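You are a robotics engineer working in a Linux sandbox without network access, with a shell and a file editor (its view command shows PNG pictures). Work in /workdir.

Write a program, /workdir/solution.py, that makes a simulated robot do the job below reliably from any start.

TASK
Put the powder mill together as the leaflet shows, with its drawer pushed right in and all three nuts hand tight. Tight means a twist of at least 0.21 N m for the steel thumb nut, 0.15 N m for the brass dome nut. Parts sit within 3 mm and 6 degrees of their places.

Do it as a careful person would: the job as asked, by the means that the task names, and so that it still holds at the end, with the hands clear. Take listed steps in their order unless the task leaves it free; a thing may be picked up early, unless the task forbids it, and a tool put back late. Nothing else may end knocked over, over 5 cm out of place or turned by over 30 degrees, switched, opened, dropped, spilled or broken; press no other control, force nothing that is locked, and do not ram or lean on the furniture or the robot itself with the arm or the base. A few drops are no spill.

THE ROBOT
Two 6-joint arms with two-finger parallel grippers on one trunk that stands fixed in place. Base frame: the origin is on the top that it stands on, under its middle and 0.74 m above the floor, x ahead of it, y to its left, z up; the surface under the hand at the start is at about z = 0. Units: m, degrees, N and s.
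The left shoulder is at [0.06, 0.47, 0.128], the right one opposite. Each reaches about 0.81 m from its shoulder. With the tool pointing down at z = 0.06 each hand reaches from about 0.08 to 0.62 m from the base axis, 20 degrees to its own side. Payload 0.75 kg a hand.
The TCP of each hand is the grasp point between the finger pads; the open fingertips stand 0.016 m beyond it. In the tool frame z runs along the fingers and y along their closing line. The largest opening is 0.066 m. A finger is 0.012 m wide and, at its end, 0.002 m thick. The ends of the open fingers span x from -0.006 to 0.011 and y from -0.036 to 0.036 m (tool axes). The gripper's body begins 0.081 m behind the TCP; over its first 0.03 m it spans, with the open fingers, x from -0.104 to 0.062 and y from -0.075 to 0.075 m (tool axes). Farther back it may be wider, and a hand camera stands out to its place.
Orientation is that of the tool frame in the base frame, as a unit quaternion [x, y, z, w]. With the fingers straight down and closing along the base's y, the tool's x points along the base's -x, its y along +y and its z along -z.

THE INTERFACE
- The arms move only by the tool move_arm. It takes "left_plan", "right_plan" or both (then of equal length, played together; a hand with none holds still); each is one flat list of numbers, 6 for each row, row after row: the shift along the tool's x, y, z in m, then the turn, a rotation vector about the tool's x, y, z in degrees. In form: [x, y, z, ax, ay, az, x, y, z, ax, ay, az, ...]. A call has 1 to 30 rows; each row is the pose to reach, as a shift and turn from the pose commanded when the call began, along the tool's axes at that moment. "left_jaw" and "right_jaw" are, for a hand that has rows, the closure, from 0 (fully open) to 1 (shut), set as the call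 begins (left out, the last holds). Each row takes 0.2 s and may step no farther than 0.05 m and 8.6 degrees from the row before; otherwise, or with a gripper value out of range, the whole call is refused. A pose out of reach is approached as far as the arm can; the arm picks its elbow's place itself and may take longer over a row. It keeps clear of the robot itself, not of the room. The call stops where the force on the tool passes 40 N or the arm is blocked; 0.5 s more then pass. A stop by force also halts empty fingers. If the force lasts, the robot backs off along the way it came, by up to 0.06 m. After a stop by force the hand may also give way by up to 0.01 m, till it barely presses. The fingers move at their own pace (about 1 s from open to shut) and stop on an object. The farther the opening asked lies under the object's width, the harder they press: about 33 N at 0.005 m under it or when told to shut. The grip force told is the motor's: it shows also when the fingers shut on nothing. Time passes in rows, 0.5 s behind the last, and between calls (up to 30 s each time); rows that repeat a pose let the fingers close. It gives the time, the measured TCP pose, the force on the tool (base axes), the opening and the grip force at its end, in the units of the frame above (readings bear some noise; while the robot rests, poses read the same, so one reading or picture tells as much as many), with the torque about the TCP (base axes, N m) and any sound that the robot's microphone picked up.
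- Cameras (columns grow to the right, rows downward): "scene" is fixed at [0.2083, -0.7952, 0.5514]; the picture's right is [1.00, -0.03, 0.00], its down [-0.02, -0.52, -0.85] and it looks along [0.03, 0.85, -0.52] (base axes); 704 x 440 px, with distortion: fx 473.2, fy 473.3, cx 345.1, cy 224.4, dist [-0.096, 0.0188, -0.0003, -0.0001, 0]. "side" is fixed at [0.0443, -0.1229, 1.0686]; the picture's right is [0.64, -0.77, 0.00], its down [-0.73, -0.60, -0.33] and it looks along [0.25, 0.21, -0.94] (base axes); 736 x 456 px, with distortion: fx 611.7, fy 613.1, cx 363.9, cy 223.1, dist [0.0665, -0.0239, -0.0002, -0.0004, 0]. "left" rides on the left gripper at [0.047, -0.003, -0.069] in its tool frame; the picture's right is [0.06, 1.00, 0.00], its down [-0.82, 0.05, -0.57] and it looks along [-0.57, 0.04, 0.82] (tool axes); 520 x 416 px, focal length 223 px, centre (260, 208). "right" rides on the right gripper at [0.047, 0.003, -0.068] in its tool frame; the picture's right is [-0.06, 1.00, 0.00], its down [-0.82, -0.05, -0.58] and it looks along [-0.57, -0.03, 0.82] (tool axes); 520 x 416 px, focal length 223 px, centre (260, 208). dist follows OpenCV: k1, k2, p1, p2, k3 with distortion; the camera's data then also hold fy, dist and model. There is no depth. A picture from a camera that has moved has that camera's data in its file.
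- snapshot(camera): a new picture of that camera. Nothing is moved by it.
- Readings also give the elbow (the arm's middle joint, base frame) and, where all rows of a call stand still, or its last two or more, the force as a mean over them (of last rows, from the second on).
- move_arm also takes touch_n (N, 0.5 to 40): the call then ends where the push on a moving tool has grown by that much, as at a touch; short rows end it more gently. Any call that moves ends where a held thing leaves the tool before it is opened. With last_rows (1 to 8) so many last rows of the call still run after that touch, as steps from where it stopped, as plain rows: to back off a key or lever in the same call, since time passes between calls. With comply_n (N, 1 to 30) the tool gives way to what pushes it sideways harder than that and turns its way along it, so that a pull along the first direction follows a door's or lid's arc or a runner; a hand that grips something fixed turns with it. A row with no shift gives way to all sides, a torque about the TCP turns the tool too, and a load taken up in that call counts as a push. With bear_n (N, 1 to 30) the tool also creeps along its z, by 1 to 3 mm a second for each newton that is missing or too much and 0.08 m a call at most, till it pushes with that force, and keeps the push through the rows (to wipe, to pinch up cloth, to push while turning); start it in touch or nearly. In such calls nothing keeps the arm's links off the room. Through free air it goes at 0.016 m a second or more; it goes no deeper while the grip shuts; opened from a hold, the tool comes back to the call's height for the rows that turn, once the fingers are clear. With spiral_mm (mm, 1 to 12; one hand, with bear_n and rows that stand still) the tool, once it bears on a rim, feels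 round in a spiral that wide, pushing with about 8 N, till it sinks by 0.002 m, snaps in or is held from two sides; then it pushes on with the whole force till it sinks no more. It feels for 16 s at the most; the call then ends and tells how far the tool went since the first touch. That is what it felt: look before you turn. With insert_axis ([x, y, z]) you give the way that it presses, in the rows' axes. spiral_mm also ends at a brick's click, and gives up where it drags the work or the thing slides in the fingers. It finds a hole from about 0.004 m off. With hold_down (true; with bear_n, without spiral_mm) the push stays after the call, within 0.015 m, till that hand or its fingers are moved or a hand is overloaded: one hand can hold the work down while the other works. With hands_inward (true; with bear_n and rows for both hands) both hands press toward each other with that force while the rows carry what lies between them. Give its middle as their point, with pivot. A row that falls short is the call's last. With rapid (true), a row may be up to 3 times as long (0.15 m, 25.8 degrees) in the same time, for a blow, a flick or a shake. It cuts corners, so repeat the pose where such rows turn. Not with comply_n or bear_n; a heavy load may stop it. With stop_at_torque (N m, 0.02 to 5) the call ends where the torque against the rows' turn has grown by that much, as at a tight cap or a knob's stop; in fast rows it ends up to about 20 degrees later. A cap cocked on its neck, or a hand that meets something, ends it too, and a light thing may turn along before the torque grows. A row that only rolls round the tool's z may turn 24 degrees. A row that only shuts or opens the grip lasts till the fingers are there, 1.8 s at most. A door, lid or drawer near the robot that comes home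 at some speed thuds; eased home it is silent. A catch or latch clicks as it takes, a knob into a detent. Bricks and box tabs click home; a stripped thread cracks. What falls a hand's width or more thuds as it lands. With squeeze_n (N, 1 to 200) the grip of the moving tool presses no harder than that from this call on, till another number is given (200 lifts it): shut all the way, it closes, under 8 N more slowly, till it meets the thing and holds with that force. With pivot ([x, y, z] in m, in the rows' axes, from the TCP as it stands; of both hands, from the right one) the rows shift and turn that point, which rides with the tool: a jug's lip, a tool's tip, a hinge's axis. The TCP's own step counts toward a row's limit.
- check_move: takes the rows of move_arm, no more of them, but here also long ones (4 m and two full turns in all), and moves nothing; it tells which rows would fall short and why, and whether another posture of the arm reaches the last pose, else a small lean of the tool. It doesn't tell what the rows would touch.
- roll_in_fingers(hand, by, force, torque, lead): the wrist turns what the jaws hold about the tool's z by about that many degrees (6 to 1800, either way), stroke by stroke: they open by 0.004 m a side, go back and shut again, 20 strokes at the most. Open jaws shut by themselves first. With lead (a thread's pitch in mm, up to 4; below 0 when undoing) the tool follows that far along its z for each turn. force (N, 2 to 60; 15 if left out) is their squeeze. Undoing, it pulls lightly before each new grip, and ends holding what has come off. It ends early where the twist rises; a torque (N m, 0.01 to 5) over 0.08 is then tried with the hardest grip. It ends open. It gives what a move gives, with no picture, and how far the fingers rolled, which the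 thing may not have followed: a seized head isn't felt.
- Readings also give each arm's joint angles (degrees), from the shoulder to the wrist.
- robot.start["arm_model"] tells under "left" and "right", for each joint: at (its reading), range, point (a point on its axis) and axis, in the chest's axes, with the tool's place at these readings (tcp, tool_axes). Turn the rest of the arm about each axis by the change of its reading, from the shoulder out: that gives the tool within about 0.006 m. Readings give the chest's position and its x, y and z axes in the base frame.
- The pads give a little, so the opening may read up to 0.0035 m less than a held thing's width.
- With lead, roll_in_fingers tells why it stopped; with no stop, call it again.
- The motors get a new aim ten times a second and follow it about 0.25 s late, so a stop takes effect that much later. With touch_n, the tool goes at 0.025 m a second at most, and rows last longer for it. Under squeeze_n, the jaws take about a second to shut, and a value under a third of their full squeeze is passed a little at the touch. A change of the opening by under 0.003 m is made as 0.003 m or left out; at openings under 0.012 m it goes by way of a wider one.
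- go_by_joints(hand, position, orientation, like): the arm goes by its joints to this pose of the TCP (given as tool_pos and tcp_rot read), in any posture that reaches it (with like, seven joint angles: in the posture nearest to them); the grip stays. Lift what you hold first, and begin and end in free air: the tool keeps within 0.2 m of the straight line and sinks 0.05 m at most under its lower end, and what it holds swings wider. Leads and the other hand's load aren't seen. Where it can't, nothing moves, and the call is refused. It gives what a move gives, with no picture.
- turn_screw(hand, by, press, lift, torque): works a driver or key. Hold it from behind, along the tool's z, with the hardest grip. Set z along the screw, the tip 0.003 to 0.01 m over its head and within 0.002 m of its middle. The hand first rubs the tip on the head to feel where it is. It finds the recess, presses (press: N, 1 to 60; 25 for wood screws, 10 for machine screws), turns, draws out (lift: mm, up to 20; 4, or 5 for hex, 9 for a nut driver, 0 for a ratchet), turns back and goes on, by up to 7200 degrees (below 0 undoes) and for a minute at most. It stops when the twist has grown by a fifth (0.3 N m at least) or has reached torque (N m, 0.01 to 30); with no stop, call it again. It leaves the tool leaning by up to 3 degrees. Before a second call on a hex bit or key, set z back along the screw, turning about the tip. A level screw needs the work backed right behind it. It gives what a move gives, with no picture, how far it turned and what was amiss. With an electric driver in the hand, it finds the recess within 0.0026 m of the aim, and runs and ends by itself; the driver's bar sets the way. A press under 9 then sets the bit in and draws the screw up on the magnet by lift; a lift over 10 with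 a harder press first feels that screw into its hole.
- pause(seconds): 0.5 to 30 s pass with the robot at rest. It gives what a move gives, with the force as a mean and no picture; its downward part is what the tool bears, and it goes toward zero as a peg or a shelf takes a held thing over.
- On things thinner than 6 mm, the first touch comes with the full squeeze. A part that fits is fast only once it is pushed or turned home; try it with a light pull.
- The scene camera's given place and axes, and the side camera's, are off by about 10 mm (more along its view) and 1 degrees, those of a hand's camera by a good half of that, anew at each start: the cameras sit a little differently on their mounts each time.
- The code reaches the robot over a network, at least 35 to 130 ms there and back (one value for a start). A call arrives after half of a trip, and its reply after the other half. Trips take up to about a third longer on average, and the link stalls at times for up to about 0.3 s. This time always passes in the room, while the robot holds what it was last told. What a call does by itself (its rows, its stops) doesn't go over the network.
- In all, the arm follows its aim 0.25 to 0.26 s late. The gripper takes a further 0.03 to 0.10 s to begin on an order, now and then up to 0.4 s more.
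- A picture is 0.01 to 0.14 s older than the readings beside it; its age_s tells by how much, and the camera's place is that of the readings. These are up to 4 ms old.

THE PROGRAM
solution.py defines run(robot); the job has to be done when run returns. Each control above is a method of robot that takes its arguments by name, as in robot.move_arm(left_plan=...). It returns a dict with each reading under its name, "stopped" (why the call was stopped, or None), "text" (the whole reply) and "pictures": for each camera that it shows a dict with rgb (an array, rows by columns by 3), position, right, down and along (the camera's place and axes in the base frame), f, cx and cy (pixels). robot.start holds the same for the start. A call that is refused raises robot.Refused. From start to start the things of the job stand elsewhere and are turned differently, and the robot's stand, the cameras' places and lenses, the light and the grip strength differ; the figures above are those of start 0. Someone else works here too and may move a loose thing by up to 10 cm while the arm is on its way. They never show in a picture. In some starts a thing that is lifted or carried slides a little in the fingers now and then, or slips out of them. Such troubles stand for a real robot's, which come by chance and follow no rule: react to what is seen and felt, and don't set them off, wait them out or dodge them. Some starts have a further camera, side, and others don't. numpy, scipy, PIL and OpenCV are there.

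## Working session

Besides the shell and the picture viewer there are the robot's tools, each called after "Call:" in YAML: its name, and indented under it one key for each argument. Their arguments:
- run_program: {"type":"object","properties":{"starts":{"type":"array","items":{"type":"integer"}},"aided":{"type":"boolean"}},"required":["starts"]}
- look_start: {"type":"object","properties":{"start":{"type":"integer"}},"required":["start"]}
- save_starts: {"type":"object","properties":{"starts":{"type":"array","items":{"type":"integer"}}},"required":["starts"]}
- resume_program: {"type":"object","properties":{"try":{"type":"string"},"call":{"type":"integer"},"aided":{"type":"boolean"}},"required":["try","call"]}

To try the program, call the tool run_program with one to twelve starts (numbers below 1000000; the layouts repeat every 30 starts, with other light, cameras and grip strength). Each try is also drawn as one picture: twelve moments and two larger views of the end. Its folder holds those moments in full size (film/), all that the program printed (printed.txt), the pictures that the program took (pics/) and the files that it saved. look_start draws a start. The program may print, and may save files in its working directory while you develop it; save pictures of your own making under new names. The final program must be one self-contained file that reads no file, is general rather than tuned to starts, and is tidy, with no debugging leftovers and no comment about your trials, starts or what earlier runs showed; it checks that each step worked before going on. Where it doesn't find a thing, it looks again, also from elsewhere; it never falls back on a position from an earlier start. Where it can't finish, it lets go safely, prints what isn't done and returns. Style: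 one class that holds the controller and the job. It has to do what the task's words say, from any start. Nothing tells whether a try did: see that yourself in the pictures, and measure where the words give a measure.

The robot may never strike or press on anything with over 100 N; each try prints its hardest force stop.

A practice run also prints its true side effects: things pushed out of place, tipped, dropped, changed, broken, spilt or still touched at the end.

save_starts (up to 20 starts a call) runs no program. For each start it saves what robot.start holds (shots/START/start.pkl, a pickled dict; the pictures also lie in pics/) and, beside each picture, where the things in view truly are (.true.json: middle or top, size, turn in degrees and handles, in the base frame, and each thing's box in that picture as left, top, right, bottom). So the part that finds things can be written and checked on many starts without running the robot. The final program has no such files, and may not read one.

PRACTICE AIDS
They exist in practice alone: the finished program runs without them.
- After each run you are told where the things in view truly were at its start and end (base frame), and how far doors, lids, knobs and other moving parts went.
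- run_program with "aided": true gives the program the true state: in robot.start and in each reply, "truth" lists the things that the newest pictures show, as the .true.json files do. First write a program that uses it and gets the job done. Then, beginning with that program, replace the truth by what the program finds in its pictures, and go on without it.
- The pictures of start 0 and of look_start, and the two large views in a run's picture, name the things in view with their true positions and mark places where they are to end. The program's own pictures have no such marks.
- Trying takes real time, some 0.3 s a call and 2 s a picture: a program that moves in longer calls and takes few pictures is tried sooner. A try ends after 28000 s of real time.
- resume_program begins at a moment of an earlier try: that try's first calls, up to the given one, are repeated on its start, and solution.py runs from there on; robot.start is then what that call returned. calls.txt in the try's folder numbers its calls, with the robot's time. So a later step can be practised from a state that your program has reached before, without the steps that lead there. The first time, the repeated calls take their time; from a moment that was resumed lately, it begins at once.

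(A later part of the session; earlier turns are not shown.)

```bash
cd /workdir; cat src/30_vision.py src/35_map.py src/36_parts.py src/40_state.py
```

```text
# ---------------------------------------------------------------------------- pictures

def camera_pose(shot):
    pose = shift(*shot['position'])
    pose[:3, :3] = Rotation.from_matrix(np.c_[shot['right'], shot['down'], shot['along']]).as_matrix()
    return pose


def develop(shot):
    """A picture with its light and its field of edge directions, sharp and blurred."""
    light = cv2.GaussianBlur(shot['rgb'].astype(np.float32) ** 2, (0, 0), 0.6)
    smooth = cv2.GaussianBlur(np.sqrt(light), (0, 0), 0.7)
    dx, dy = cv2.Sobel(smooth, -1, 1, 0) / 8, cv2.Sobel(smooth, -1, 0, 1) / 8
    field = np.dstack([(dx * dx - dy * dy).sum(2), (2 * dx * dy).sum(2)])
    field /= (dx * dx + dy * dy).sum(2, keepdims=True) + 40
    return Record(rgb=shot['rgb'], light=light, field=field,
                  coarse=cv2.GaussianBlur(field, (0, 0), 1.8), focal=shot['f'],
                  centre=np.array([shot['cx'], shot['cy']]) - 0.5,
                  free=np.ones(light.shape[:2], np.uint8))


def project(picture, points):
    """Pixels of points in the camera's frame."""
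    return points[..., :2] / np.maximum(points[..., 2:], 0.002) * picture.focal + picture.centre


def sample(image, pixels, mode=cv2.INTER_LINEAR):
    """The image at a table of pixels; zero outside it."""
    return cv2.remap(image, pixels.astype(np.float32), None, mode)


def visible_edges(picture, body, pose, others=()):
    """Points on a shape's edges that the camera sees, and their normals in the picture.

    The poses of the shape and of the others that may hide it are in the camera's frame.
    """
    eye = inverse(pose)[:3, 3]
    edges = [(body.points, body.strides)]
    edges += [edge for s in body.solids if s.kind == 'lathe' for edge in contour(s, eye)]
    points, strides = (np.vstack(part) for part in zip(*edges))
    seen = apply(pose, points)
    pixels = project(picture, seen)
    step = project(picture, apply(pose, points + strides)) - pixels
    length = np.linalg.norm(step, axis=1)
    height, width = picture.free.shape
    good = (seen[:, 2] > 0.02) & np.all((pixels > 4) & (pixels < [width - 5, height - 5]), 1)
    good &= length * seen[:, 2] > 0.25 * EDGE_STEP * picture.focal
    good &= np.diff(np.cumsum(length * good) // 2.5, prepend=-1) > 0
    index = np.flatnonzero(good)
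    column, row = pixels[index].round().astype(int).T
    index = index[picture.free[row, column] > 0]
    for other, place in [(body, pose), *others]:
        back = inverse(place)
        index = index[~hidden(other, apply(back, seen[index]), back[:3, 3])]
    return points[index], step[index][:, ::-1] * [-1, 1] / length[index, None]


def edge_slopes(picture, pose, points):
    """How the points' pixels move with each of the six coordinates of a twist of the pose."""
    steps = np.diag([MM] * 3 + [0.5] * 3) * 0.01
    pixels = project(picture, apply(pose, points))
    return np.stack([(project(picture, apply(pose @ twist(step), points)) - pixels) / step.sum()
                     for step in steps], -1)


def edge_agreement(picture, field, pose, twists, points, normals):
    """For each twist of the pose: how well the picture's edges run along the shape's, -1 to 1."""
    turns = Rotation.from_rotvec(twists[:, 3:], degrees=True).as_matrix()
    moved = points @ turns.transpose(0, 2, 1) + twists[:, None, :3]
    wanted = np.c_[normals[:, 0] ** 2 - normals[:, 1] ** 2, 2 * normals[:, 0] * normals[:, 1]]
    return (sample(field, project(picture, apply(pose, moved))) * wanted).sum(2).mean(1)


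def search_pose(picture, pose, doubt, points, normals, random):
    """The twist, within the covariance doubt, that best lays the edges on the picture."""
    few = slice(None, None, 1 + len(points) // 160)
    points, normals = points[few], normals[few]
    slopes = edge_slopes(picture, pose, points)
    gain = np.einsum('nij,nik->jk', slopes, slopes) / len(points)
    values, axes = np.linalg.eigh(doubt)
    root = axes * np.sqrt(np.maximum(values, 0))
    pixels, mixes = np.linalg.eigh(root.T @ gain @ root)
    root, pixels = root @ mixes, np.sqrt(np.maximum(pixels, 1e-9))
    count = int(np.clip(np.prod(1 + 1.5 * pixels) * 8, 200, 6000))
    tries = 1.3 * random.standard_normal((count, 6)) * np.minimum(pixels, 1)
    tries[0] = 0
    for field, scatter in ((picture.coarse, 2.0), (picture.coarse, 1.0), (picture.field, 0.5),
                           (picture.field, 0.0)):
        score = edge_agreement(picture, field, pose, tries @ root.T, points, normals)
        best = tries[np.argsort(0.004 * (tries ** 2).sum(1) - score)[:15]]
        noise = random.standard_normal((20, 15, 6)) * np.minimum(scatter / pixels, pixels).clip(0, 0.6)
        tries = np.vstack([best, (best + noise).reshape(-1, 6)])
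    return root @ best[0]


def nearest_edges(picture, pixels, normals, reach):
    """The distance along each normal to the best edge within reach, and how clear that is."""
    along = np.arange(-reach - 1, reach + 1.25, 0.5)
    rays = pixels[:, None] + along[:, None] * normals[:, None]
    across = (normals[:, ::-1] * [1, -1])[:, None]
    light = sum(sample(picture.light, rays + k * across) for k in (-1.2, 0, 1.2)) / 3
    level = np.sqrt(gaussian_filter1d(light.mean(2), 8, axis=1, mode='nearest'))[:, 1:-1]
    slope = np.linalg.norm(light[:, 2:] - light[:, :-2], axis=2) / (2 * level + 20)
    left, middle, right = slope[:, :-2], slope[:, 1:-1], slope[:, 2:]
    along = along[2:-2]
    merit = ((middle >= left) & (middle > right) & (middle > 3)) * np.sqrt(np.minimum(middle, 40))
    merit = merit * np.exp(-0.5 * (along / (0.6 * reach)) ** 2)
    peak = np.arange(len(pixels)), merit.argmax(1)
    bend = np.minimum(left[peak] - 2 * middle[peak] + right[peak], -1e-6)
    offset = along[peak[1]] + np.clip(0.25 * (left[peak] - right[peak]) / bend, -0.5, 0.5)
    return offset, (merit[peak] > 0) * np.minimum(middle[peak] / 15, 1)


def edge_evidence(picture, pose, points, normals, reach):
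    """What the picture says about a twist of the pose, as information matrix and vector."""
    offset, weight = nearest_edges(picture, project(picture, apply(pose, points)), normals, reach)
    rows = np.einsum('ni,nij->nj', normals, edge_slopes(picture, pose, points))
    weight = weight / (1 + (offset / (0.35 * reach)) ** 2) / (1 + len(points) / 100) / 0.6 ** 2
    return rows.T * weight @ rows, rows.T * weight @ offset


# ---------------------------------------------------------------------------- the bench map

CELL = 2 * MM
MAP_CORNER = np.array([-0.16, -0.8])
MAP_SIZE = (500, 800)
MARGINS = (2 * MM, 4 * MM, 8 * MM, 14 * MM, 22 * MM)


def cells(points):
    index = np.clip(((points[..., :2] - MAP_CORNER) / CELL).astype(int), 0, np.array(MAP_SIZE) - 1)
    return index[..., 0], index[..., 1]


def disc(radius):
    size = 2 * round(radius / CELL) + 1
    return cv2.getStructuringElement(cv2.MORPH_ELLIPSE, (size, size))


def clearance(reliefs, points):
    """The widest of the margins that the points keep from everything on the bench."""
    index, kept = cells(points), 0.0
    for margin, relief in zip(MARGINS, reliefs):
        if np.any(points[:, 2] < relief[index]):
            break
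        kept = margin
    return kept


# ---------------------------------------------------------------------------- the parts

ANY_TURN = range(0, 360, 15)
LEANS = (0, 10, -10, 20, -20, 30, -30, 40, -40, 50, -50, 60, -60)


def handling(pinch, width, turns, floor, rim=False):
    """How a part is held.

    pinch is the point between the pads, width its thickness there and floor the least height
    of the fingertips, in mm of its own frame; turns are those that leave it looking the same.
    """
    return Record(pinch=np.array(pinch) * MM, width=width * MM, turns=turns, floor=floor * MM)


HANDLING = {
    'drawer': handling((-30, 0, 24), 56, (0,), 12),
    'ring burr': handling((0, 0, 16), 46, ANY_TURN, 10),
    'spindle': handling((0, 0, 119), 9, range(0, 360, 60), 100),
    'hopper': handling((0, 41.4, 46), 3.2, ANY_TURN, 39),
    'bridge bar': handling((0, 0, 6), 22, (0, 180), 2),
    'thumb nut': handling((0, 0, 7), 28, ANY_TURN, 2),
    'collar': handling((0, 0, 10), 24, ANY_TURN, 3),
    'crank': handling((2, 0, 7), 22, (0,), 2),
    'dome nut': handling((0, 0, 7), 25, ANY_TURN, 2),
}


def grasp_pose(kind, flip, lean):
    """The pose of the TCP in a part's frame, with the tool leaning about its closing line."""
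    hold = HANDLING[kind]
    on_axis = lean == 0 and kind.endswith('nut')
    grasp = (shift(*hold.pinch) @ turn('z', flip) @ turn('y', lean) @ DOWN
             @ shift(x=0 if on_axis else -3 * MM, z=-9 * MM))
    lowest = apply(grasp, finger_hull(0, 1, (0, 20)))[:, 2].min()
    return shift(z=max(0, hold.floor - lowest)) @ grasp


def gape(kind):
    """The opening with which the fingers come down round a part."""
    return min(OPENING, HANDLING[kind].width + 15 * MM)


# ---------------------------------------------------------------------------- the job

ARM_DOUBT = block_diag(spread(1.5, 1.5, 2, 0.3, 0.3, 0.3), np.diag([1.5, 1.5, 1.5, 2.5, 2, 1.5]) ** 2)
SLACK_DOUBT = np.diag([0.1, 0.12, 0.12, 0.2, 0.2, 0.2]) ** 2
MOUNT_DOUBT = spread(4.5, 4.5, 9, 0.5, 0.5, 0.5)
FIT_DOUBT = spread(0.15, 0.15, 0.2, 0.1, 0.1, 0.1)
FIXED = np.zeros((6, 6))


class MillAssembly:
    """The controller and the job."""

    def __init__(self, robot):
        self.robot = robot
        self.random = np.random.default_rng(0)
        self.state = np.zeros(0)
        self.cov = np.zeros((0, 0))
        self.things = {}
        self.clutter = np.zeros(MAP_SIZE, np.float32)
        self.arms = [Record(name=name, side=side, parent=None, anchor=None, load=None,
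                            slot=self.new_slot(block_diag(ARM_DOUBT, SLACK_DOUBT)),
                            sag=np.zeros(6), play=JOINT_PLAY)
                     for name, side in SIDES.items()]
        self.read(robot.start)
        for arm in self.arms:
            arm.aim = arm.fitted_at = arm.joints
            mount = (inverse(arm_links(arm.side, arm.joints)[2])
                     @ camera_pose(robot.start['pictures'][arm.name]))
            arm.camera = Record(parent=arm, anchor=mount, slot=self.new_slot(MOUNT_DOUBT))

    # ------------------------------------------------------------------ what is where

    def new_slot(self, covariance):
        start = len(self.state)
        self.state = np.r_[self.state, np.zeros(len(covariance))]
        self.cov = block_diag(self.cov, covariance)
        return np.arange(start, len(self.state))

    def add_thing(self, name, kind, pose, doubt, parent=None):
        thing = self.things.get(name) or Record(name=name, kind=kind, shape=SHAPES[kind],
                                                slot=self.new_slot(FIXED))
        self.things[name] = thing
        self.attach(thing, parent, pose, doubt)
        return thing

    def attach(self, thing, parent, pose, doubt):
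        """Forgets where a thing was: it is now at this pose, and moves with that parent."""
        thing.parent = parent
        thing.anchor = pose if parent is None else inverse(self.pose(parent)) @ pose
        self.state[thing.slot] = 0
        self.cov[thing.slot, :] = self.cov[:, thing.slot] = 0
        self.loosen(thing, doubt)

    def loosen(self, thing, doubt):
        self.cov[np.ix_(thing.slot, thing.slot)] += doubt

    def tool(self, arm, joints, state=None):
        """Where the TCP truly is at these joint readings."""
        base, offset, slack = (self.state if state is None else state)[arm.slot].reshape(3, 6)
        foot = shoulder(arm.side)
        return (shift(*foot) @ twist(base) @ shift(*-foot)
                @ arm_links(arm.side, joints + offset + slack)[2])

    def joints_for(self, arm, tool):
        """The joint readings at which the TCP truly is at this pose."""
        base, offset, slack = self.state[arm.slot].reshape(3, 6)
        foot = shoulder(arm.side)
        return arm_joints(arm.side, shift(*foot) @ inverse(twist(base)) @ shift(*-foot) @ tool) - offset - slack

    def pose(self, item, picture=None, state=None):
        """The pose of a hand, a camera or a thing, now or when a picture was taken."""
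        state = self.state if state is None else state
        if item.anchor is None:
            return self.tool(item, picture.joints[item.name] if picture else item.joints, state)
        local = item.anchor @ twist(state[item.slot])
        return local if item.parent is None else self.pose(item.parent, picture, state) @ local

    def in_view(self, thing, picture, state):
        """A thing's pose in the camera, and how its twist changes with the state."""
        def seen(values):
            return (inverse(self.pose(picture.arm.camera, picture, values))
                    @ self.pose(thing, picture, values))

        pose, slopes = seen(state), np.zeros((6, len(state)))
        back, slots = inverse(pose), set()
        for item in (thing, picture.arm.camera):
            while item is not None:
                slots.update(item.slot[self.cov[item.slot, item.slot] > 0])
                item = item.parent
        for k in slots:
            nudged = state.copy()
            nudged[k] += 1e-5
            change = (back @ seen(nudged)) / 1e-5
            slopes[:, k] = *change[:3, 3], *np.degrees([change[2, 1], change[0, 2], change[1, 0]])
        return pose, slopes

    def fit(self, thing, picture, least=0.3):
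        """Lays a thing's edges on a picture and, where they agree, corrects the state.

        Returns whether they did, or None where too little of the thing is in view.
        """
        to_camera = inverse(self.pose(picture.arm.camera, picture))
        others = [(other.shape, to_camera @ self.pose(other, picture))
                  for other in self.things.values() if other is not thing]
        state = self.state
        pose, slopes = self.in_view(thing, picture, state)
        points, normals = visible_edges(picture, thing.shape, pose, others)
        if len(points) < 12:
            return None
        guess = pose @ twist(search_pose(picture, pose, slopes @ self.cov @ slopes.T + FIT_DOUBT,
                                         points, normals, self.random))
        for reach in (3, 2.5, 2, 1.5):
            points, normals = visible_edges(picture, thing.shape, guess, others)
            if len(points) < 12:
                return None
            information, pull = edge_evidence(picture, guess, points, normals, reach)
            pose, slopes = self.in_view(thing, picture, state)
            miss = untwist(inverse(guess) @ pose) + slopes @ (self.state - state)
            link = self.cov @ slopes.T
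            doubt = slopes @ link + FIT_DOUBT
            blend = inverse(np.eye(6) + information @ doubt)
            push = blend @ (pull - information @ miss)
            state = self.state + link @ push
            guess = guess @ twist(miss + doubt @ push)
        thing.agreement = edge_agreement(picture, picture.field, guess, np.zeros((1, 6)), points, normals)[0]
        thing.surprise = np.sqrt(push @ doubt @ push)
        thing.count = len(points)
        if thing.agreement < least or thing.surprise > 6:
            return False
        self.state = state
        self.cov = self.cov - link @ blend @ information @ link.T
        self.cov = (self.cov + self.cov.T) / 2
        return True

    def as_picture(self, arm, shot):
        picture = develop(shot)
        picture.arm, picture.width = arm, arm.width
        picture.joints = {each.name: each.joints for each in self.arms}
        picture.joints[arm.name] = arm_joints(arm.side, camera_pose(shot) @ inverse(arm.camera.anchor))
        return picture

    def mask_fingers(self, picture):
        camera = picture.arm.camera
        to_camera = inverse(camera.anchor @ twist(self.state[camera.slot]))
        for side in (1, -1):
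            root = finger_hull(picture.width, side, (54, 72))
            for hull in (np.vstack([finger_hull(picture.width, side, (0, 72)), [-0.04, side * picture.width / 2, -0.09]]),
                         np.vstack([root, root + [0, 0.1 * side, 0], [-0.04, 0.15 * side, -0.09]])):
                pixels = project(picture, apply(to_camera, hull)).round().astype(np.int32)
                cv2.fillConvexPoly(picture.free, cv2.convexHull(pixels), 0)
        picture.free = cv2.erode(picture.free, np.ones((5, 5), np.uint8))

    def calibrate_mount(self, picture):
        """Finds the camera's place on the gripper from the fingers in its picture."""
        arm = picture.arm
        fingers = Record(name='fingers', shape=finger_edges(picture.width), parent=arm,
                         anchor=np.eye(4), slot=self.new_slot(FIXED))
        return any(self.fit(fingers, picture, least=0.6) for _ in range(3))

    def age_slack(self, picture):
        """What was learnt of the slack in the joints fades as the arm moves on."""
        arm = picture.arm
        kept = np.exp(-np.abs(picture.joints[arm.name] - arm.fitted_at).sum() / 80 - 0.02)
        arm.fitted_at, slot = picture.joints[arm.name], arm.slot[12:]
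        self.state[slot] *= kept
        self.cov[slot, :] *= kept
        self.cov[:, slot] *= kept
        self.cov[np.ix_(slot, slot)] += (1 - kept ** 2) * SLACK_DOUBT

    def look(self, arm):
        """A new picture from a hand's camera, already used to locate that hand by the mill."""
        picture = self.as_picture(arm, self.robot.snapshot(camera=arm.name)['pictures'][arm.name])
        self.mask_fingers(picture)
        self.age_slack(picture)
        if 'mill' in self.things:
            self.fit(self.things['mill'], picture)
        return picture
```

```bash
cd /workdir; cat src/50_motion.py src/60_plan.py src/70_handle.py
```

```text
    # ------------------------------------------------------------------ moving

    def read(self, reply):
        for arm in self.arms:
            tool = shift(*reply[arm.name + '_tool_pos'])
            tool[:3, :3] = Rotation.from_quat(reply[arm.name + '_tcp_rot']).as_matrix()
            arm.joints = arm_joints(arm.side, tool)
            arm.width = reply[arm.name + '_gripper_width']
        return reply

    def send(self, arm, aims, width=None, **options):
        """Plays joint aims as rows of move_arm. Returns whether all of them were played."""
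        aims = subdivide(arm.side, [arm.aim, *aims], 0.048, 8.3)[1:]
        if width is not None:
            options[arm.name + '_jaw'] = float(np.clip(1 - width / OPENING, 0, 1))
        for start in range(0, len(aims), 30):
            batch = aims[start:start + 30]
            back = inverse(arm_links(arm.side, arm.aim)[2])
            rows = np.ravel([untwist(back @ arm_links(arm.side, aim)[2]) for aim in batch])
            reply = self.read(self.robot.move_arm(**{arm.name + '_plan': rows.tolist()}, **options))
            arm.aim = batch[-1]
            if reply['stopped'] or any('reach' in key for key in reply):
                arm.aim = arm.joints
                return False
        return True

    def drive(self, arm, path, width=None, free=True, **options):
        """Goes through joint waypoints, aiming past each by the lag that friction causes.

        In free air, that lag is learnt from where the arm comes to rest.
        """
        start = last = arm.joints
        lag, way, aims = arm.aim - start, np.zeros(6), []
        for goal in subdivide(arm.side, [start, *path], 0.04, 7.5)[1:]:
            moving = np.abs(goal - last) > 0.06
            way = np.where(moving, np.sign(goal - last), way)
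            lag = np.where(moving, arm.sag + way * arm.play, lag)
            last = np.where(moving, goal, last)
            aims.append(last + lag)
        if not self.send(arm, aims, width, **options):
            return False
        if free:
            short = (last - arm.joints) * (way != 0)
            arm.sag = arm.sag + 0.35 * short
            arm.play = np.clip(arm.play + 0.25 * short * way * (np.abs(last - start) > 0.7), 0.05, 2.5)
        return True

    def straight(self, arm, start, end, stride):
        """Joint waypoints along the straight line between two poses of the tool."""
        step = untwist(inverse(start) @ end)
        count = int(max(np.linalg.norm(step[:3]) / stride, np.linalg.norm(step[3:]) / 5)) + 1
        return [self.joints_for(arm, start @ twist(step * (k + 1) / count)) for k in range(count)]

    def slide(self, arm, goal, stride=0.012, **options):
        """Moves the tool in a straight line, as far as the arm reaches."""
        path = list(itertools.takewhile(lambda joints: joints[2] > 15,
                                        self.straight(arm, self.pose(arm), goal, stride)))
        return bool(path) and self.drive(arm, path, **options)

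    def settle(self, arm, goal, tolerance=1 * MM, point=np.zeros(3), **options):
        """Slides to a pose until a point of the tool's frame is within tolerance of its place."""
        for _ in range(4):
            self.slide(arm, goal, **options)
            error = apply(goal, point) - apply(self.pose(arm), point)
            if np.linalg.norm(error * [1, 1, 0.6]) < tolerance:
                break

    def set_jaws(self, arm, width):
        """Opens or shuts the fingers, with the joints relaxed so that they don't creep on."""
        self.send(arm, [arm.joints + arm.sag], width)

    def roll(self, arm, degrees, step=23.0, **options):
        """Turns the hand about its own axis, clockwise as seen from above. Returns the reply."""
        count = int(abs(degrees) / step) + 1
        rows = np.outer(np.arange(1, count + 1) / count, [0, 0, 0, 0, 0, degrees])
        reply = self.read(self.robot.move_arm(**{arm.name + '_plan': rows.ravel().tolist()}, **options))
        arm.aim = arm.joints if reply['stopped'] else arm.aim - arm.side * degrees * np.eye(6)[5]
        return reply

    def regain_aim(self, arm):
        """Sets the commanded pose anew after calls that have moved it by themselves."""
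        aim = arm.joints + arm.sag
        tool = arm_links(arm.side, aim)[2]
        self.read(self.robot.go_by_joints(
            hand=arm.name, position=tool[:3, 3].tolist(), like=np.insert(aim, 2, 0).tolist(),
            orientation=Rotation.from_matrix(tool[:3, :3]).as_quat().tolist()))
        arm.aim = aim

    # ------------------------------------------------------------------ planning

    def reliefs(self, without=()):
        """Height maps of all that stands on the bench, grown by each of the margins."""
        relief = self.clutter.copy()
        for thing in self.things.values():
            if thing.name not in without and not any(arm.load is thing for arm in self.arms):
                points = apply(self.pose(thing), thing.shape.skin)
                np.maximum.at(relief, cells(points), points[:, 2].astype(np.float32))
        return [cv2.dilate(relief, disc(margin)) for margin in MARGINS]

    def held(self, arm):
        """The pose of the load in the tool's frame."""
        return arm.load.anchor @ twist(self.state[arm.load.slot])

    def stations(self, arm, joints):
        """Joint waypoints above and around a pose, drawn toward the shoulder where need be."""
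        moves = [shift(z=z) for z in (0.02, 0.05, 0.09, 0.14, 0.2, 0.27)]
        moves += [turn('z', angle) @ shift(x=x, z=z) @ turn('z', -angle)
                  for angle in range(0, 360, 45) for x, z in ((0.05, 0.005), (0.11, 0.02), (0.08, 0.1))]
        for move in moves:
            tool = move @ arm_links(arm.side, joints)[2]
            for _ in range(30):
                if arm_joints(arm.side, tool)[2] > 26:
                    break
                tool[:2, 3] += 0.015 * (shoulder(arm.side) - tool[:3, 3])[:2]
            if in_range(arm_joints(arm.side, tool)):
                yield arm_joints(arm.side, tool)

    def route(self, arm, goal, width):
        """The shortest joint path to a goal that keeps the hand and its load off everything."""
        reliefs = self.reliefs()
        points = np.vstack([gripper_points(width), finger_points(arm.width)])
        if arm.load:
            points = np.vstack([points, apply(self.held(arm), arm.load.shape.skin[::7])])
        ends = [self.tool(arm, joints) for joints in (arm.joints, goal)]

        def free(joints, widest):
            tool = self.tool(arm, joints)
            margin = min(widest, *(0.3 * gap(tool, end) for end in ends))
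            if margin < 1.5 * MARGINS[0]:
                return True
            moved = apply(tool, points)
            relief = reliefs[np.searchsorted(MARGINS, margin, side='right') - 1]
            return np.all(moved[:, 2] - margin > relief[cells(moved)])

        stations = [*self.stations(arm, arm.joints), *self.stations(arm, goal)]
        for widest in MARGINS[:0:-1]:
            nodes = np.array([arm.joints, goal, *(joints for joints in stations if free(joints, widest))])
            tools = [self.tool(arm, joints) for joints in nodes]
            length = np.array([[gap(a, b) for a in tools] for b in tools]) + 0.03
            length += MM * np.abs(nodes[:, None] - nodes).max(2)
            checked = set()
            for _ in range(250):
                before = dijkstra(length, indices=0, return_predecessors=True)[1]
                if before[1] < 0:
                    break
                path = [1]
                while path[0] != 0:
                    path.insert(0, before[path[0]])
                for a, b in set(zip(path, path[1:])) - checked:
                    steps = np.linspace(nodes[a], nodes[b], int(length[a, b] / 0.012) + 2)
                    if not all(free(joints, widest) for joints in self.random.permutation(steps)):
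                        length[a, b] = length[b, a] = 0
                        break
                    checked.add((a, b))
                else:
                    return np.repeat(nodes[path[1:]], 2, axis=0)[:-1]
        raise RuntimeError(f'the {arm.name} arm has no free way')

    def travel(self, arm, tool, width=None):
        """Takes the tool to a pose over whatever is in the way; the other arm makes room."""
        for other in self.arms:
            if other is not arm and abs(other.joints[0]) > 8:
                self.park(other)
        self.drive(arm, self.route(arm, self.joints_for(arm, tool), width or arm.width), width)

    def park(self, arm):
        rest = arm_joints(arm.side, shift(0.3, arm.side * SHOULDER[1], 0.28) @ DOWN)
        self.drive(arm, self.route(arm, rest, arm.width))

    def effort(self, arm, tool, lift, reliefs, points):
        """How awkward it is to come down by lift to this pose; infinite where it can't be done."""
        low, high = self.joints_for(arm, tool), self.joints_for(arm, shift(z=lift) @ tool)
        if not (in_range(low) and in_range(high)) or np.abs(high - low).max() > 60:
            return np.inf
        room = clearance(reliefs, apply(tool, points))
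        if room == 0:
            return np.inf
        glance = 180 - tilt(tool @ arm.camera.anchor)
        return (0.012 / room + max(0, 50 - high[2]) / 20 + max(0, glance - 45) / 15
                + max(0, 25 - abs(low[4])) / 10 + abs(low[3]) / 100 + abs(low[5]) / 400)

    def plan_move(self, part, seats, lift, leans=LEANS, through=()):
        """The easiest way to take a part and come down with it by lift on one of the seats."""
        hold, start = HANDLING[part.kind], self.pose(part)
        open_hand, loose_hand = gripper_points(gape(part.kind)), gripper_points(hold.width + 8 * MM)
        at_start, at_end = self.reliefs([part.name]), self.reliefs([part.name, *through])
        best = Record(cost=np.inf)
        for arm, flip, lean in itertools.product(self.arms, (0, 180), leans):
            if abs(lean) / 20 > best.cost:
                continue
            grasp = grasp_pose(part.kind, flip, lean)
            takes = [self.effort(arm, start @ turn('z', angle) @ grasp, 0.04, at_start, open_hand)
                     for angle in hold.turns]
            if min(takes) == np.inf:
                continue
            puts = [self.effort(arm, seat @ grasp, lift, at_end, loose_hand) for seat in seats]
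            cost = min(takes) + min(puts) + abs(lean) / 20
            if cost < best.cost:
                best = Record(cost=cost, arm=arm, grasp=grasp, lean=lean, turn=hold.turns[np.argmin(takes)],
                              seat=int(np.argmin(puts)))
        return best

    # ------------------------------------------------------------------ taking and putting

    def pick(self, part, plan):
        """Takes a part from the bench as planned. Returns whether the hand now holds it."""
        arm, hold = plan.arm, HANDLING[part.kind]
        yaws = 3 if len(hold.turns) < 3 else 0
        part.anchor = self.pose(part) @ turn('z', plan.turn)
        self.attach(part, None, part.anchor, spread(3, 3, 0, 0, 0, yaws))

        def over(lift):
            return shift(z=lift) @ self.pose(part) @ plan.grasp

        tips = apply(plan.grasp, np.array([0, 0, FINGERTIP]))[2]
        above = min(part.shape.skin[:, 2].max() - tips, 0.022) + 6 * MM
        self.travel(arm, over(above + 0.022), gape(part.kind))
        if not self.fit(part, self.look(arm)):
            return False
        self.settle(arm, over(above), 1.3 * MM)
        self.loosen(part, spread(0.5, 0.5, 0, 0, 0, yaws / 5))
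        if not self.fit(part, self.look(arm)):
            return False
        self.settle(arm, over(0), 1.2 * MM, stride=0.006)
        lying = self.pose(part)
        self.set_jaws(arm, 0)
        print('   grip', part.name, arm.width, untwist(inverse(lying @ plan.grasp) @ self.pose(arm)) * [1000, 1000, 1000, 1, 1, 1])
        if abs(arm.width + 1.5 * MM - hold.width) > 3.5 * MM or arm.width < 0.3 * MM:
            self.set_jaws(arm, gape(part.kind))
            self.slide(arm, shift(z=above + 0.02) @ self.pose(arm))
            return False
        across = apply(inverse(self.pose(arm)) @ lying, hold.pinch)[1]
        centred = self.pose(arm) @ shift(y=-across) @ inverse(self.pose(arm)) @ lying
        self.attach(part, arm, centred, spread(0.8, 0.8, 0.8, 1.5, 1.5, yaws / 2))
        arm.load = part
        return True

    def carry(self, arm, pose):
        """The pose of the tool that brings its load to this pose."""
        return pose @ inverse(self.held(arm))

    def release(self, arm, rise=0.03, parent=None):
        part, arm.load = arm.load, None
        self.attach(part, parent, self.pose(part), FIXED)
        self.set_jaws(arm, min(OPENING, HANDLING[part.kind].width + 8 * MM))
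        self.slide(arm, shift(z=rise) @ self.pose(arm))

    def offset(self, part, seat):
        """The twist from a seat to where the part is."""
        return untwist(inverse(seat) @ self.pose(part))

    def check_load(self, arm, slip=1.0):
        """Finds the load between the fingers, where it may have slid or swung."""
        picture = self.look(arm)
        for scale in (slip, 3 * slip):
            self.loosen(arm.load, spread_of(inverse(PAD) @ self.held(arm),
                                            scale ** 2 * spread(0.7, 0.1, 0.7, 0.4, 2, 0.4)))
            if self.fit(arm.load, picture, least=0.45):
                return True
        return False

    def hover(self, arm, seat, height, tolerance=0.7 * MM):
        """Holds the load at this height over its seat and corrects both by a picture."""
        self.settle(arm, self.carry(arm, seat() @ shift(z=height)), tolerance, self.held(arm)[:3, 3])
        return self.check_load(arm, 0.5)

    def sink(self, arm, seat, side=(0.0, 0.0), end=0.0, push=4 * MM):
        """Lowers the load toward the height end until it stops. Returns its height over the seat."""
        height = goal = self.offset(arm.load, seat)[2]
        while goal > end - push and height - goal < push:
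            goal = max(goal - 5 * MM, end - push)
            self.slide(arm, self.carry(arm, seat @ shift(*side, goal)), stride=2.5 * MM, free=False)
            height = self.offset(arm.load, seat)[2]
            print('   sink', np.round(self.offset(arm.load, seat) * [1000, 1000, 1000, 1, 1, 1], 1), round(goal * 1000, 1), self.robot.last[arm.name + '_force'])
        return height
```

```bash
cd /workdir/dev; cat build.py harness.py lib.py ov.py t1.py t3.py t6.py t7.py; ls ../runs ../shots | head -80
```

```text
import glob,sys
src=''.join(open(f).read() for f in sorted(glob.glob('/workdir/src/[1-9]*.py')))
if len(sys.argv)>1 and sys.argv[1]!='final':
    src+='\n'+open('/workdir/dev/harness.py').read()+'\n'+open('/workdir/dev/'+sys.argv[1]+'.py').read()
    for a in sys.argv[2:]: src+='\n'+a+'\n'
compile(src,'solution.py','exec'); open('/workdir/solution.py','w').write(src); print(len(src.splitlines()),'lines')
import pickle, os, time, traceback
from PIL import Image
np.set_printoptions(linewidth=200,suppress=True,precision=2)
U=np.array([1000,1000,1000,1,1,1.])
RESUME=None; VERBOSE=1; OVERLAY=True
class Spy:
    def __init__(s,robot,n=0): s.r=robot; s.n=n; s.start=robot.start; s.Refused=robot.Refused; s.truth=robot.start.get('truth'); s.last=robot.start
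    def __getattr__(s,k):
        f=getattr(s.r,k)
        def call(**a):
            s.n+=1; rep=f(**a)
            if rep.get('truth'): s.truth=rep['truth']
            if 't' in rep: s.last=rep
            extra={x:v for x,v in rep.items() if not x.startswith(('left_','right_','chest')) and x not in('text','pictures','truth','t','taken') and 'allow a turn' not in x and v is not None}
            if extra: print(f'  #{s.n} {k}',extra)
            return rep
        return call
NAMES={'powder drawer':'drawer','ring burr':'ring burr','burr spindle':'spindle','brass hopper':'hopper','green bridge bar':'bridge bar','cream spacer collar':'collar','red crank':'crank','steel thumb nut':'thumb nut','brass dome nut':'dome nut'}
def truepose(t):
    k=NAMES[t['name']]; x,y=t['centre'][:2]; z=t['foot_top_z'][0]; yaw=t['yaw']
    if k=='drawer': return shift(x,y,z)@turn('z',yaw+90)@shift(x=.0087)
    if k=='crank': return shift(x,y,z)@turn('z',yaw)@shift(x=-.0367)
    return shift(x,y,z)@turn('z',yaw)
class Dev(MillAssembly):
    def __init__(s,robot):
        if RESUME:
            d=pickle.load(open(RESUME,'rb')); n=d.pop('n'); s.__dict__.update(d); s.robot=Spy(robot,n)
            for t in s.things.values():
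                if t.kind in SHAPES: t.shape=SHAPES[t.kind]
        else: super().__init__(Spy(robot))
        s.pic=None
    def checkpoint(s,tag):
        d={k:v for k,v in s.__dict__.items() if k not in('robot','pic')}; d['n']=s.robot.n
        sh={n:t.shape for n,t in s.things.items()}
        for t in s.things.values():
            if t.kind in SHAPES: t.shape=None
        pickle.dump(d,open(f'ck_{tag}.pkl','wb'))
        for n,t in s.things.items(): t.shape=sh[n]
        print(f'== checkpoint {tag} call {s.robot.n} t={s.robot.last["t"]}',flush=True)
    def fit(s,thing,picture,*a,**k):
        p0=inverse(s.pose(picture.arm.camera,picture))@s.pose(thing,picture)
        r=super().fit(thing,picture,*a,**k)
        if r is not None and (VERBOSE>1 or (VERBOSE and (thing.name!='mill' or not r or thing.surprise>3))):
            d=untwist(inverse(p0)@inverse(s.pose(picture.arm.camera,picture))@s.pose(thing,picture))*U
            print(f'  #{getattr(picture,"n",s.robot.n)} fit {thing.name} {r} a={thing.agreement:.2f} s={thing.surprise:.1f} n={thing.count} d={np.round(d,1)}')
        return r
    def look(s,arm):
        s.flush(); s.pic=super().look(arm); s.pic.n=s.robot.n; return s.pic
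    def send(s,*a,**k):
        s.flush(); return super().send(*a,**k)
    def flush(s):
        p,s.pic=s.pic,None
        if p is None or not OVERLAY: return
        C=inverse(s.pose(p.arm.camera,p)); sc=[(t.shape,C@s.pose(t,p)) for t in s.things.values()]
        os.makedirs('ov',exist_ok=True)
        E=[project(p,apply(M,visible_edges(p,sh,M,sc[:k]+sc[k+1:])[0])) for k,(sh,M) in enumerate(sc)]
        pickle.dump(dict(rgb=p.rgb,free=np.packbits(p.free),focal=p.focal,edges=np.vstack([np.empty((0,2))]+E),poses={n:(t.kind,M) for (n,t),(_,M) in zip(s.things.items(),sc)},cam=inverse(C),tool=s.pose(p.arm,p),joints=p.joints[p.arm.name],arm=p.arm.name,width=p.width,truth=s.robot.truth),open(f'ov/{p.n:04d}.pkl','wb'))
    def report(s):
        for a in s.arms: print(a.name,'base',s.state[a.slot[:6]]*U,'off',s.state[a.slot[6:12]],'eye',s.state[a.camera.slot]*U,'\n   sag',a.sag,'play',a.play)
    def truth(s,kind):
        for t in s.robot.truth or []:
            if NAMES.get(t["name"])==kind and (kind!="thumb nut" or t["centre"][2]>.012):
                m=inverse(s.pose(s.things['mill'])) if 'mill' in s.things else np.eye(4)
                print('  truth',kind,'mill frame',np.round(apply(m,np.array(t['centre']))*1000,1),'z',t['foot_top_z'],'yaw',round(t['yaw']-heading(inverse(m)),1),'tilt',t['tilt'])
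def guarded(d,f):
    try: f(d)
    except Exception: traceback.print_exc(file=__import__('sys').stdout)
    d.flush()
"""loads the library part of the program into this namespace"""
import glob as _g
for _f in sorted(_g.glob('/workdir/src/[123]*.py')): exec(compile(open(_f).read(),_f,'exec'))
import pickle, json, sys, time
from PIL import Image
np.set_printoptions(linewidth=200,suppress=True,precision=2)
def tile(ims,cols,out):
    h=max(i.shape[0] for i in ims);w=max(i.shape[1] for i in ims)
    M=np.zeros((h*((len(ims)+cols-1)//cols),w*cols,3),np.uint8)
    for k,i in enumerate(ims): M[(k//cols)*h:(k//cols)*h+i.shape[0],(k%cols)*w:(k%cols)*w+i.shape[1]]=i
    Image.fromarray(M).save(out)
def dots(im,uv,scale,col=(0,255,255),r=8):
    for u in uv: cv2.circle(im,tuple(((u+.5)*scale*16-8).round().astype(int)),r,col,-1,cv2.LINE_AA,4)
def toolpose(rep,h):
    M=shift(*rep[h+'_tool_pos']); M[:3,:3]=Rotation.from_quat(rep[h+'_tcp_rot']).as_matrix(); return M
"""ov.py run n1 n2 ... [-s scale] [-c x0,y0,x1,y1] [-n no dots] [-k cols]"""
from lib import *
import argparse,glob
ap=argparse.ArgumentParser(); ap.add_argument('run'); ap.add_argument('n',nargs='*',type=int); ap.add_argument('-s',type=float,default=1.5); ap.add_argument('-c'); ap.add_argument('-p',action='store_true'); ap.add_argument('-k',type=int,default=0); ap.add_argument('-o',default='/workdir/tmp/a.png')
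a=ap.parse_args(); run=glob.glob(f'/workdir/runs/{int(a.run):03d}_*')[0]; ims=[]
for f in ([f'{run}/ov/{n:04d}.pkl' for n in a.n] or sorted(glob.glob(run+'/ov/*.pkl'))):
    d=pickle.load(open(f,'rb')); x0,y0,x1,y1=map(int,a.c.split(',')) if a.c else (0,0,520,416)
    im=cv2.resize((255*(d['rgb'][y0:y1,x0:x1]/255.)**.8).astype(np.uint8),None,fx=a.s,fy=a.s,interpolation=cv2.INTER_CUBIC)
    if not a.p: dots(im,d['edges']-[x0,y0],a.s,r=8)
    cv2.putText(im,f[-8:-4]+d['arm'][0],(3,14),0,.5,(255,255,0),1); ims.append(im)
tile(ims,a.k or min(len(ims),max(1,int(1650/ims[0].shape[1]))),a.o)
VERBOSE=2
VIEWS=[(0.28,0.14,0,0),(0.30,0.12,90,0),(0.36,0.22,40,15),(0.30,0.2,-60,-10),(0.16,0.2,0,15),(0.25,0.3,80,25)]
def job(s):
    lay=pickle.load(open('/workdir/tmp/lay.pkl','rb'))
    things=lay[START%30]
    for a in s.arms:
        p=s.as_picture(a,s.robot.start['pictures'][a.name]); print(s.calibrate_mount(p))
    k=0
    for t in things:
        if t['name'] not in NAMES: continue
        kind=NAMES[t['name']]; name=kind
        if kind=='thumb nut': k+=1; name=f'{kind} {k}'
        s.add_thing(name,kind,truepose(t),spread(2,2,0,0,0,2*(kind in('drawer','crank','bridge bar'))))
        if kind=='spindle':
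            m=shift(*t['centre'][:2])@turn('z',t['yaw']+90); s.add_thing('stand','stand',m,FIXED)
            s.add_thing('mill','mill',m@shift(-.04,-.275),spread(2,2,0,0,0,1))
    for a in s.arms:
        q=a.joints; s.regain_aim(a); print('regain',a.joints-q)
    for a in s.arms:
        for x,y,yaw,lean in VIEWS:
            s.travel(a,shift(x,a.side*y,.29)@turn('z',-a.side*yaw)@turn('y',-lean)@DOWN)
            p=s.look(a)
            for t in s.things.values():
                if t.kind not in('mill','stand','spindle'): MillAssembly.fit(s,t,p)
        s.report()
    for t in things:
        if t['name'] in NAMES and NAMES[t['name']] in s.things: print(t['name'],untwist(inverse(truepose(t))@s.pose(s.things[NAMES[t['name']]]))*U)
    s.checkpoint('survey')
    a=s.arms[1]
    for p in ((.25,-.2,.12),(.25,-.2,.08),(.252,-.198,.08),(.252,-.198,.06),(.2,-.33,.1),(.2,-.33,.07),(.201,-.331,.065),(.201,-.331,.05)):
        g=shift(*p)@turn('z',40)@DOWN
        if p[2]>.09: s.travel(a,g)
        o=[]
        for k in range(3):
            s.slide(a,g); o.append(np.round((s.pose(a)[:3,3]-p)*1000,1))
        print(p,*o)
    s.report()
def run(robot): guarded(Dev(robot),job)
def where(s,part,seat):
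    d=untwist(inverse(seat)@s.pose(part))*U; return np.round(d,1)
def bring(s,name,seats,clear,entry,through=(),leans=LEANS):
    part=s.things[name]
    plan=s.plan_move(part,seats(),clear+.004,leans,through); print(name,plan.arm.name,round(plan.cost,1),plan.lean,plan.turn,plan.seat)
    arm=plan.arm
    assert s.pick(part,plan); s.slide(arm,shift(z=.035)@s.pose(arm)); s.check_load(arm); s.truth(part.kind); print('   est',s.pose(part)[:3,3]*1000,tilt(s.pose(part)))
    seat=lambda:seats()[plan.seat]
    s.travel(arm,s.carry(arm,seat()@shift(z=clear))); s.check_load(arm)
    s.hover(arm,seat,entry+.004); s.truth(part.kind); print(where(s,part,seat()))
    return arm,part,seat
def finish(s,arm,part,seat,doubt,rise=.03):
    s.check_load(arm); s.truth(part.kind); print(where(s,part,seat()))
    s.release(arm,rise); s.attach(part,s.things['mill'],seat(),doubt); s.fit(part,s.look(arm)); s.truth(part.kind); print(where(s,part,seat()))
    s.checkpoint(part.name.replace(' ',''))
def millseats(s,z,turns=ANY_TURN,x=0,y=0): return lambda:[s.pose(s.things['mill'])@shift(x,y,z)@turn('z',t) for t in turns]
def where(s,part,seat):
    d=untwist(inverse(seat)@s.pose(part))*U; return np.round(d,1)
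def bring(s,name,seats,clear,entry,through=(),leans=LEANS):
    part=s.things[name]
    plan=s.plan_move(part,seats(),clear+.004,leans,through); print(name,plan.arm.name,round(plan.cost,1),plan.lean,plan.turn,plan.seat)
    arm=plan.arm
    assert s.pick(part,plan); s.slide(arm,shift(z=.035)@s.pose(arm)); s.check_load(arm); s.truth(part.kind); print('   est',s.pose(part)[:3,3]*1000,tilt(s.pose(part)))
    seat=lambda:seats()[plan.seat]
    s.travel(arm,s.carry(arm,seat()@shift(z=clear))); s.check_load(arm)
    s.hover(arm,seat,entry+.004); s.truth(part.kind); print(where(s,part,seat()))
    return arm,part,seat
def finish(s,arm,part,seat,doubt,rise=.03):
    s.check_load(arm); s.truth(part.kind); print(where(s,part,seat()))
    s.release(arm,rise); s.attach(part,s.things['mill'],seat(),doubt); s.fit(part,s.look(arm)); s.truth(part.kind); print(where(s,part,seat()))
    s.checkpoint(part.name.replace(' ',''))
def millseats(s,z,turns=ANY_TURN,x=0,y=0): return lambda:[s.pose(s.things['mill'])@shift(x,y,z)@turn('z',t) for t in turns]
def roll(s,arm,**k):
    r=s.robot.roll_in_fingers(hand=arm.name,**k); s.read(r); print(r['text'][-0:][:0],'t',r['t'],'tcp',np.round(apply(inverse(s.pose(s.things['mill'])),s.pose(arm)[:3,3])*1000,1),'q',arm.joints,'w',arm.width,r[arm.name+'_moment']); arm.aim=arm.joints; return r
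def where(s,part,seat):
    d=untwist(inverse(seat)@s.pose(part))*U; return np.round(d,1)
def bring(s,name,seats,clear,entry,through=(),leans=LEANS):
    part=s.things[name]
    plan=s.plan_move(part,seats(),clear+.004,leans,through); print(name,plan.arm.name,round(plan.cost,1),plan.lean,plan.turn,plan.seat)
    arm=plan.arm
    assert s.pick(part,plan); s.slide(arm,shift(z=.035)@s.pose(arm)); s.check_load(arm); s.truth(part.kind); print('   est',s.pose(part)[:3,3]*1000,tilt(s.pose(part)))
    seat=lambda:seats()[plan.seat]
    s.travel(arm,s.carry(arm,seat()@shift(z=clear))); s.check_load(arm)
    s.hover(arm,seat,entry+.004); s.truth(part.kind); print(where(s,part,seat()))
    return arm,part,seat
def finish(s,arm,part,seat,doubt,rise=.03):
    s.check_load(arm); s.truth(part.kind); print(where(s,part,seat()))
    s.release(arm,rise); s.attach(part,s.things['mill'],seat(),doubt); s.fit(part,s.look(arm)); s.truth(part.kind); print(where(s,part,seat()))
    s.checkpoint(part.name.replace(' ',''))
def millseats(s,z,turns=ANY_TURN,x=0,y=0): return lambda:[s.pose(s.things['mill'])@shift(x,y,z)@turn('z',t) for t in turns]
def roll(s,arm,**k):
    r=s.robot.roll_in_fingers(hand=arm.name,**k); s.read(r); print(r['text'][-0:][:0],'t',r['t'],'tcp',np.round(apply(inverse(s.pose(s.things['mill'])),s.pose(arm)[:3,3])*1000,1),'q',arm.joints,'w',arm.width,r[arm.name+'_moment']); arm.aim=arm.joints; return r
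def job(s):
    arm=s.arms[1]; mill=s.things['mill']; s.release(arm,.04); s.regain_aim(arm)
    s.attach(s.things['thumb nut 2'],mill,s.pose(mill)@shift(0,-.052,.142),FIXED)
    sp=s.things['spindle']; s.attach(sp,mill,s.pose(mill)@shift(z=.05)@turn('z',59),spread(.2,.2,0,.3,.3,0))
    arm,part,seat=bring(s,'collar',millseats(s,.142),.057,.049,['spindle'])
    s.hover(arm,seat,.04)
    s.sink(arm,seat())
    finish(s,arm,part,seat,spread(.6,.6,1,.5,.5,0),.055)
    s.truth('spindle')
    arm,part,seat=bring(s,'crank',millseats(s,.160,[59+60*k for k in range(6)]),.04,.031,['spindle'])
    s.hover(arm,seat,.022)
    s.checkpoint('crankhover')
    s.sink(arm,seat()); s.check_load(arm); s.truth('crank'); s.truth('spindle')
    s.checkpoint('cranksunk')
def run(robot): guarded(Dev(robot),job)
../runs:
003_start2
004_start2
005_start2
006_start2
007_start2
008_start2
009_start2
010_start2
011_start2
012_start2
013_start2
014_start2
015_start2
016_start2
017_start2
018_start2

../shots:
0
1
10
11
12
13
14
15
16
17
18
19
2
20
21
22
23
24
25
26
27
28
29
3
4
5
6
7
8
9
```

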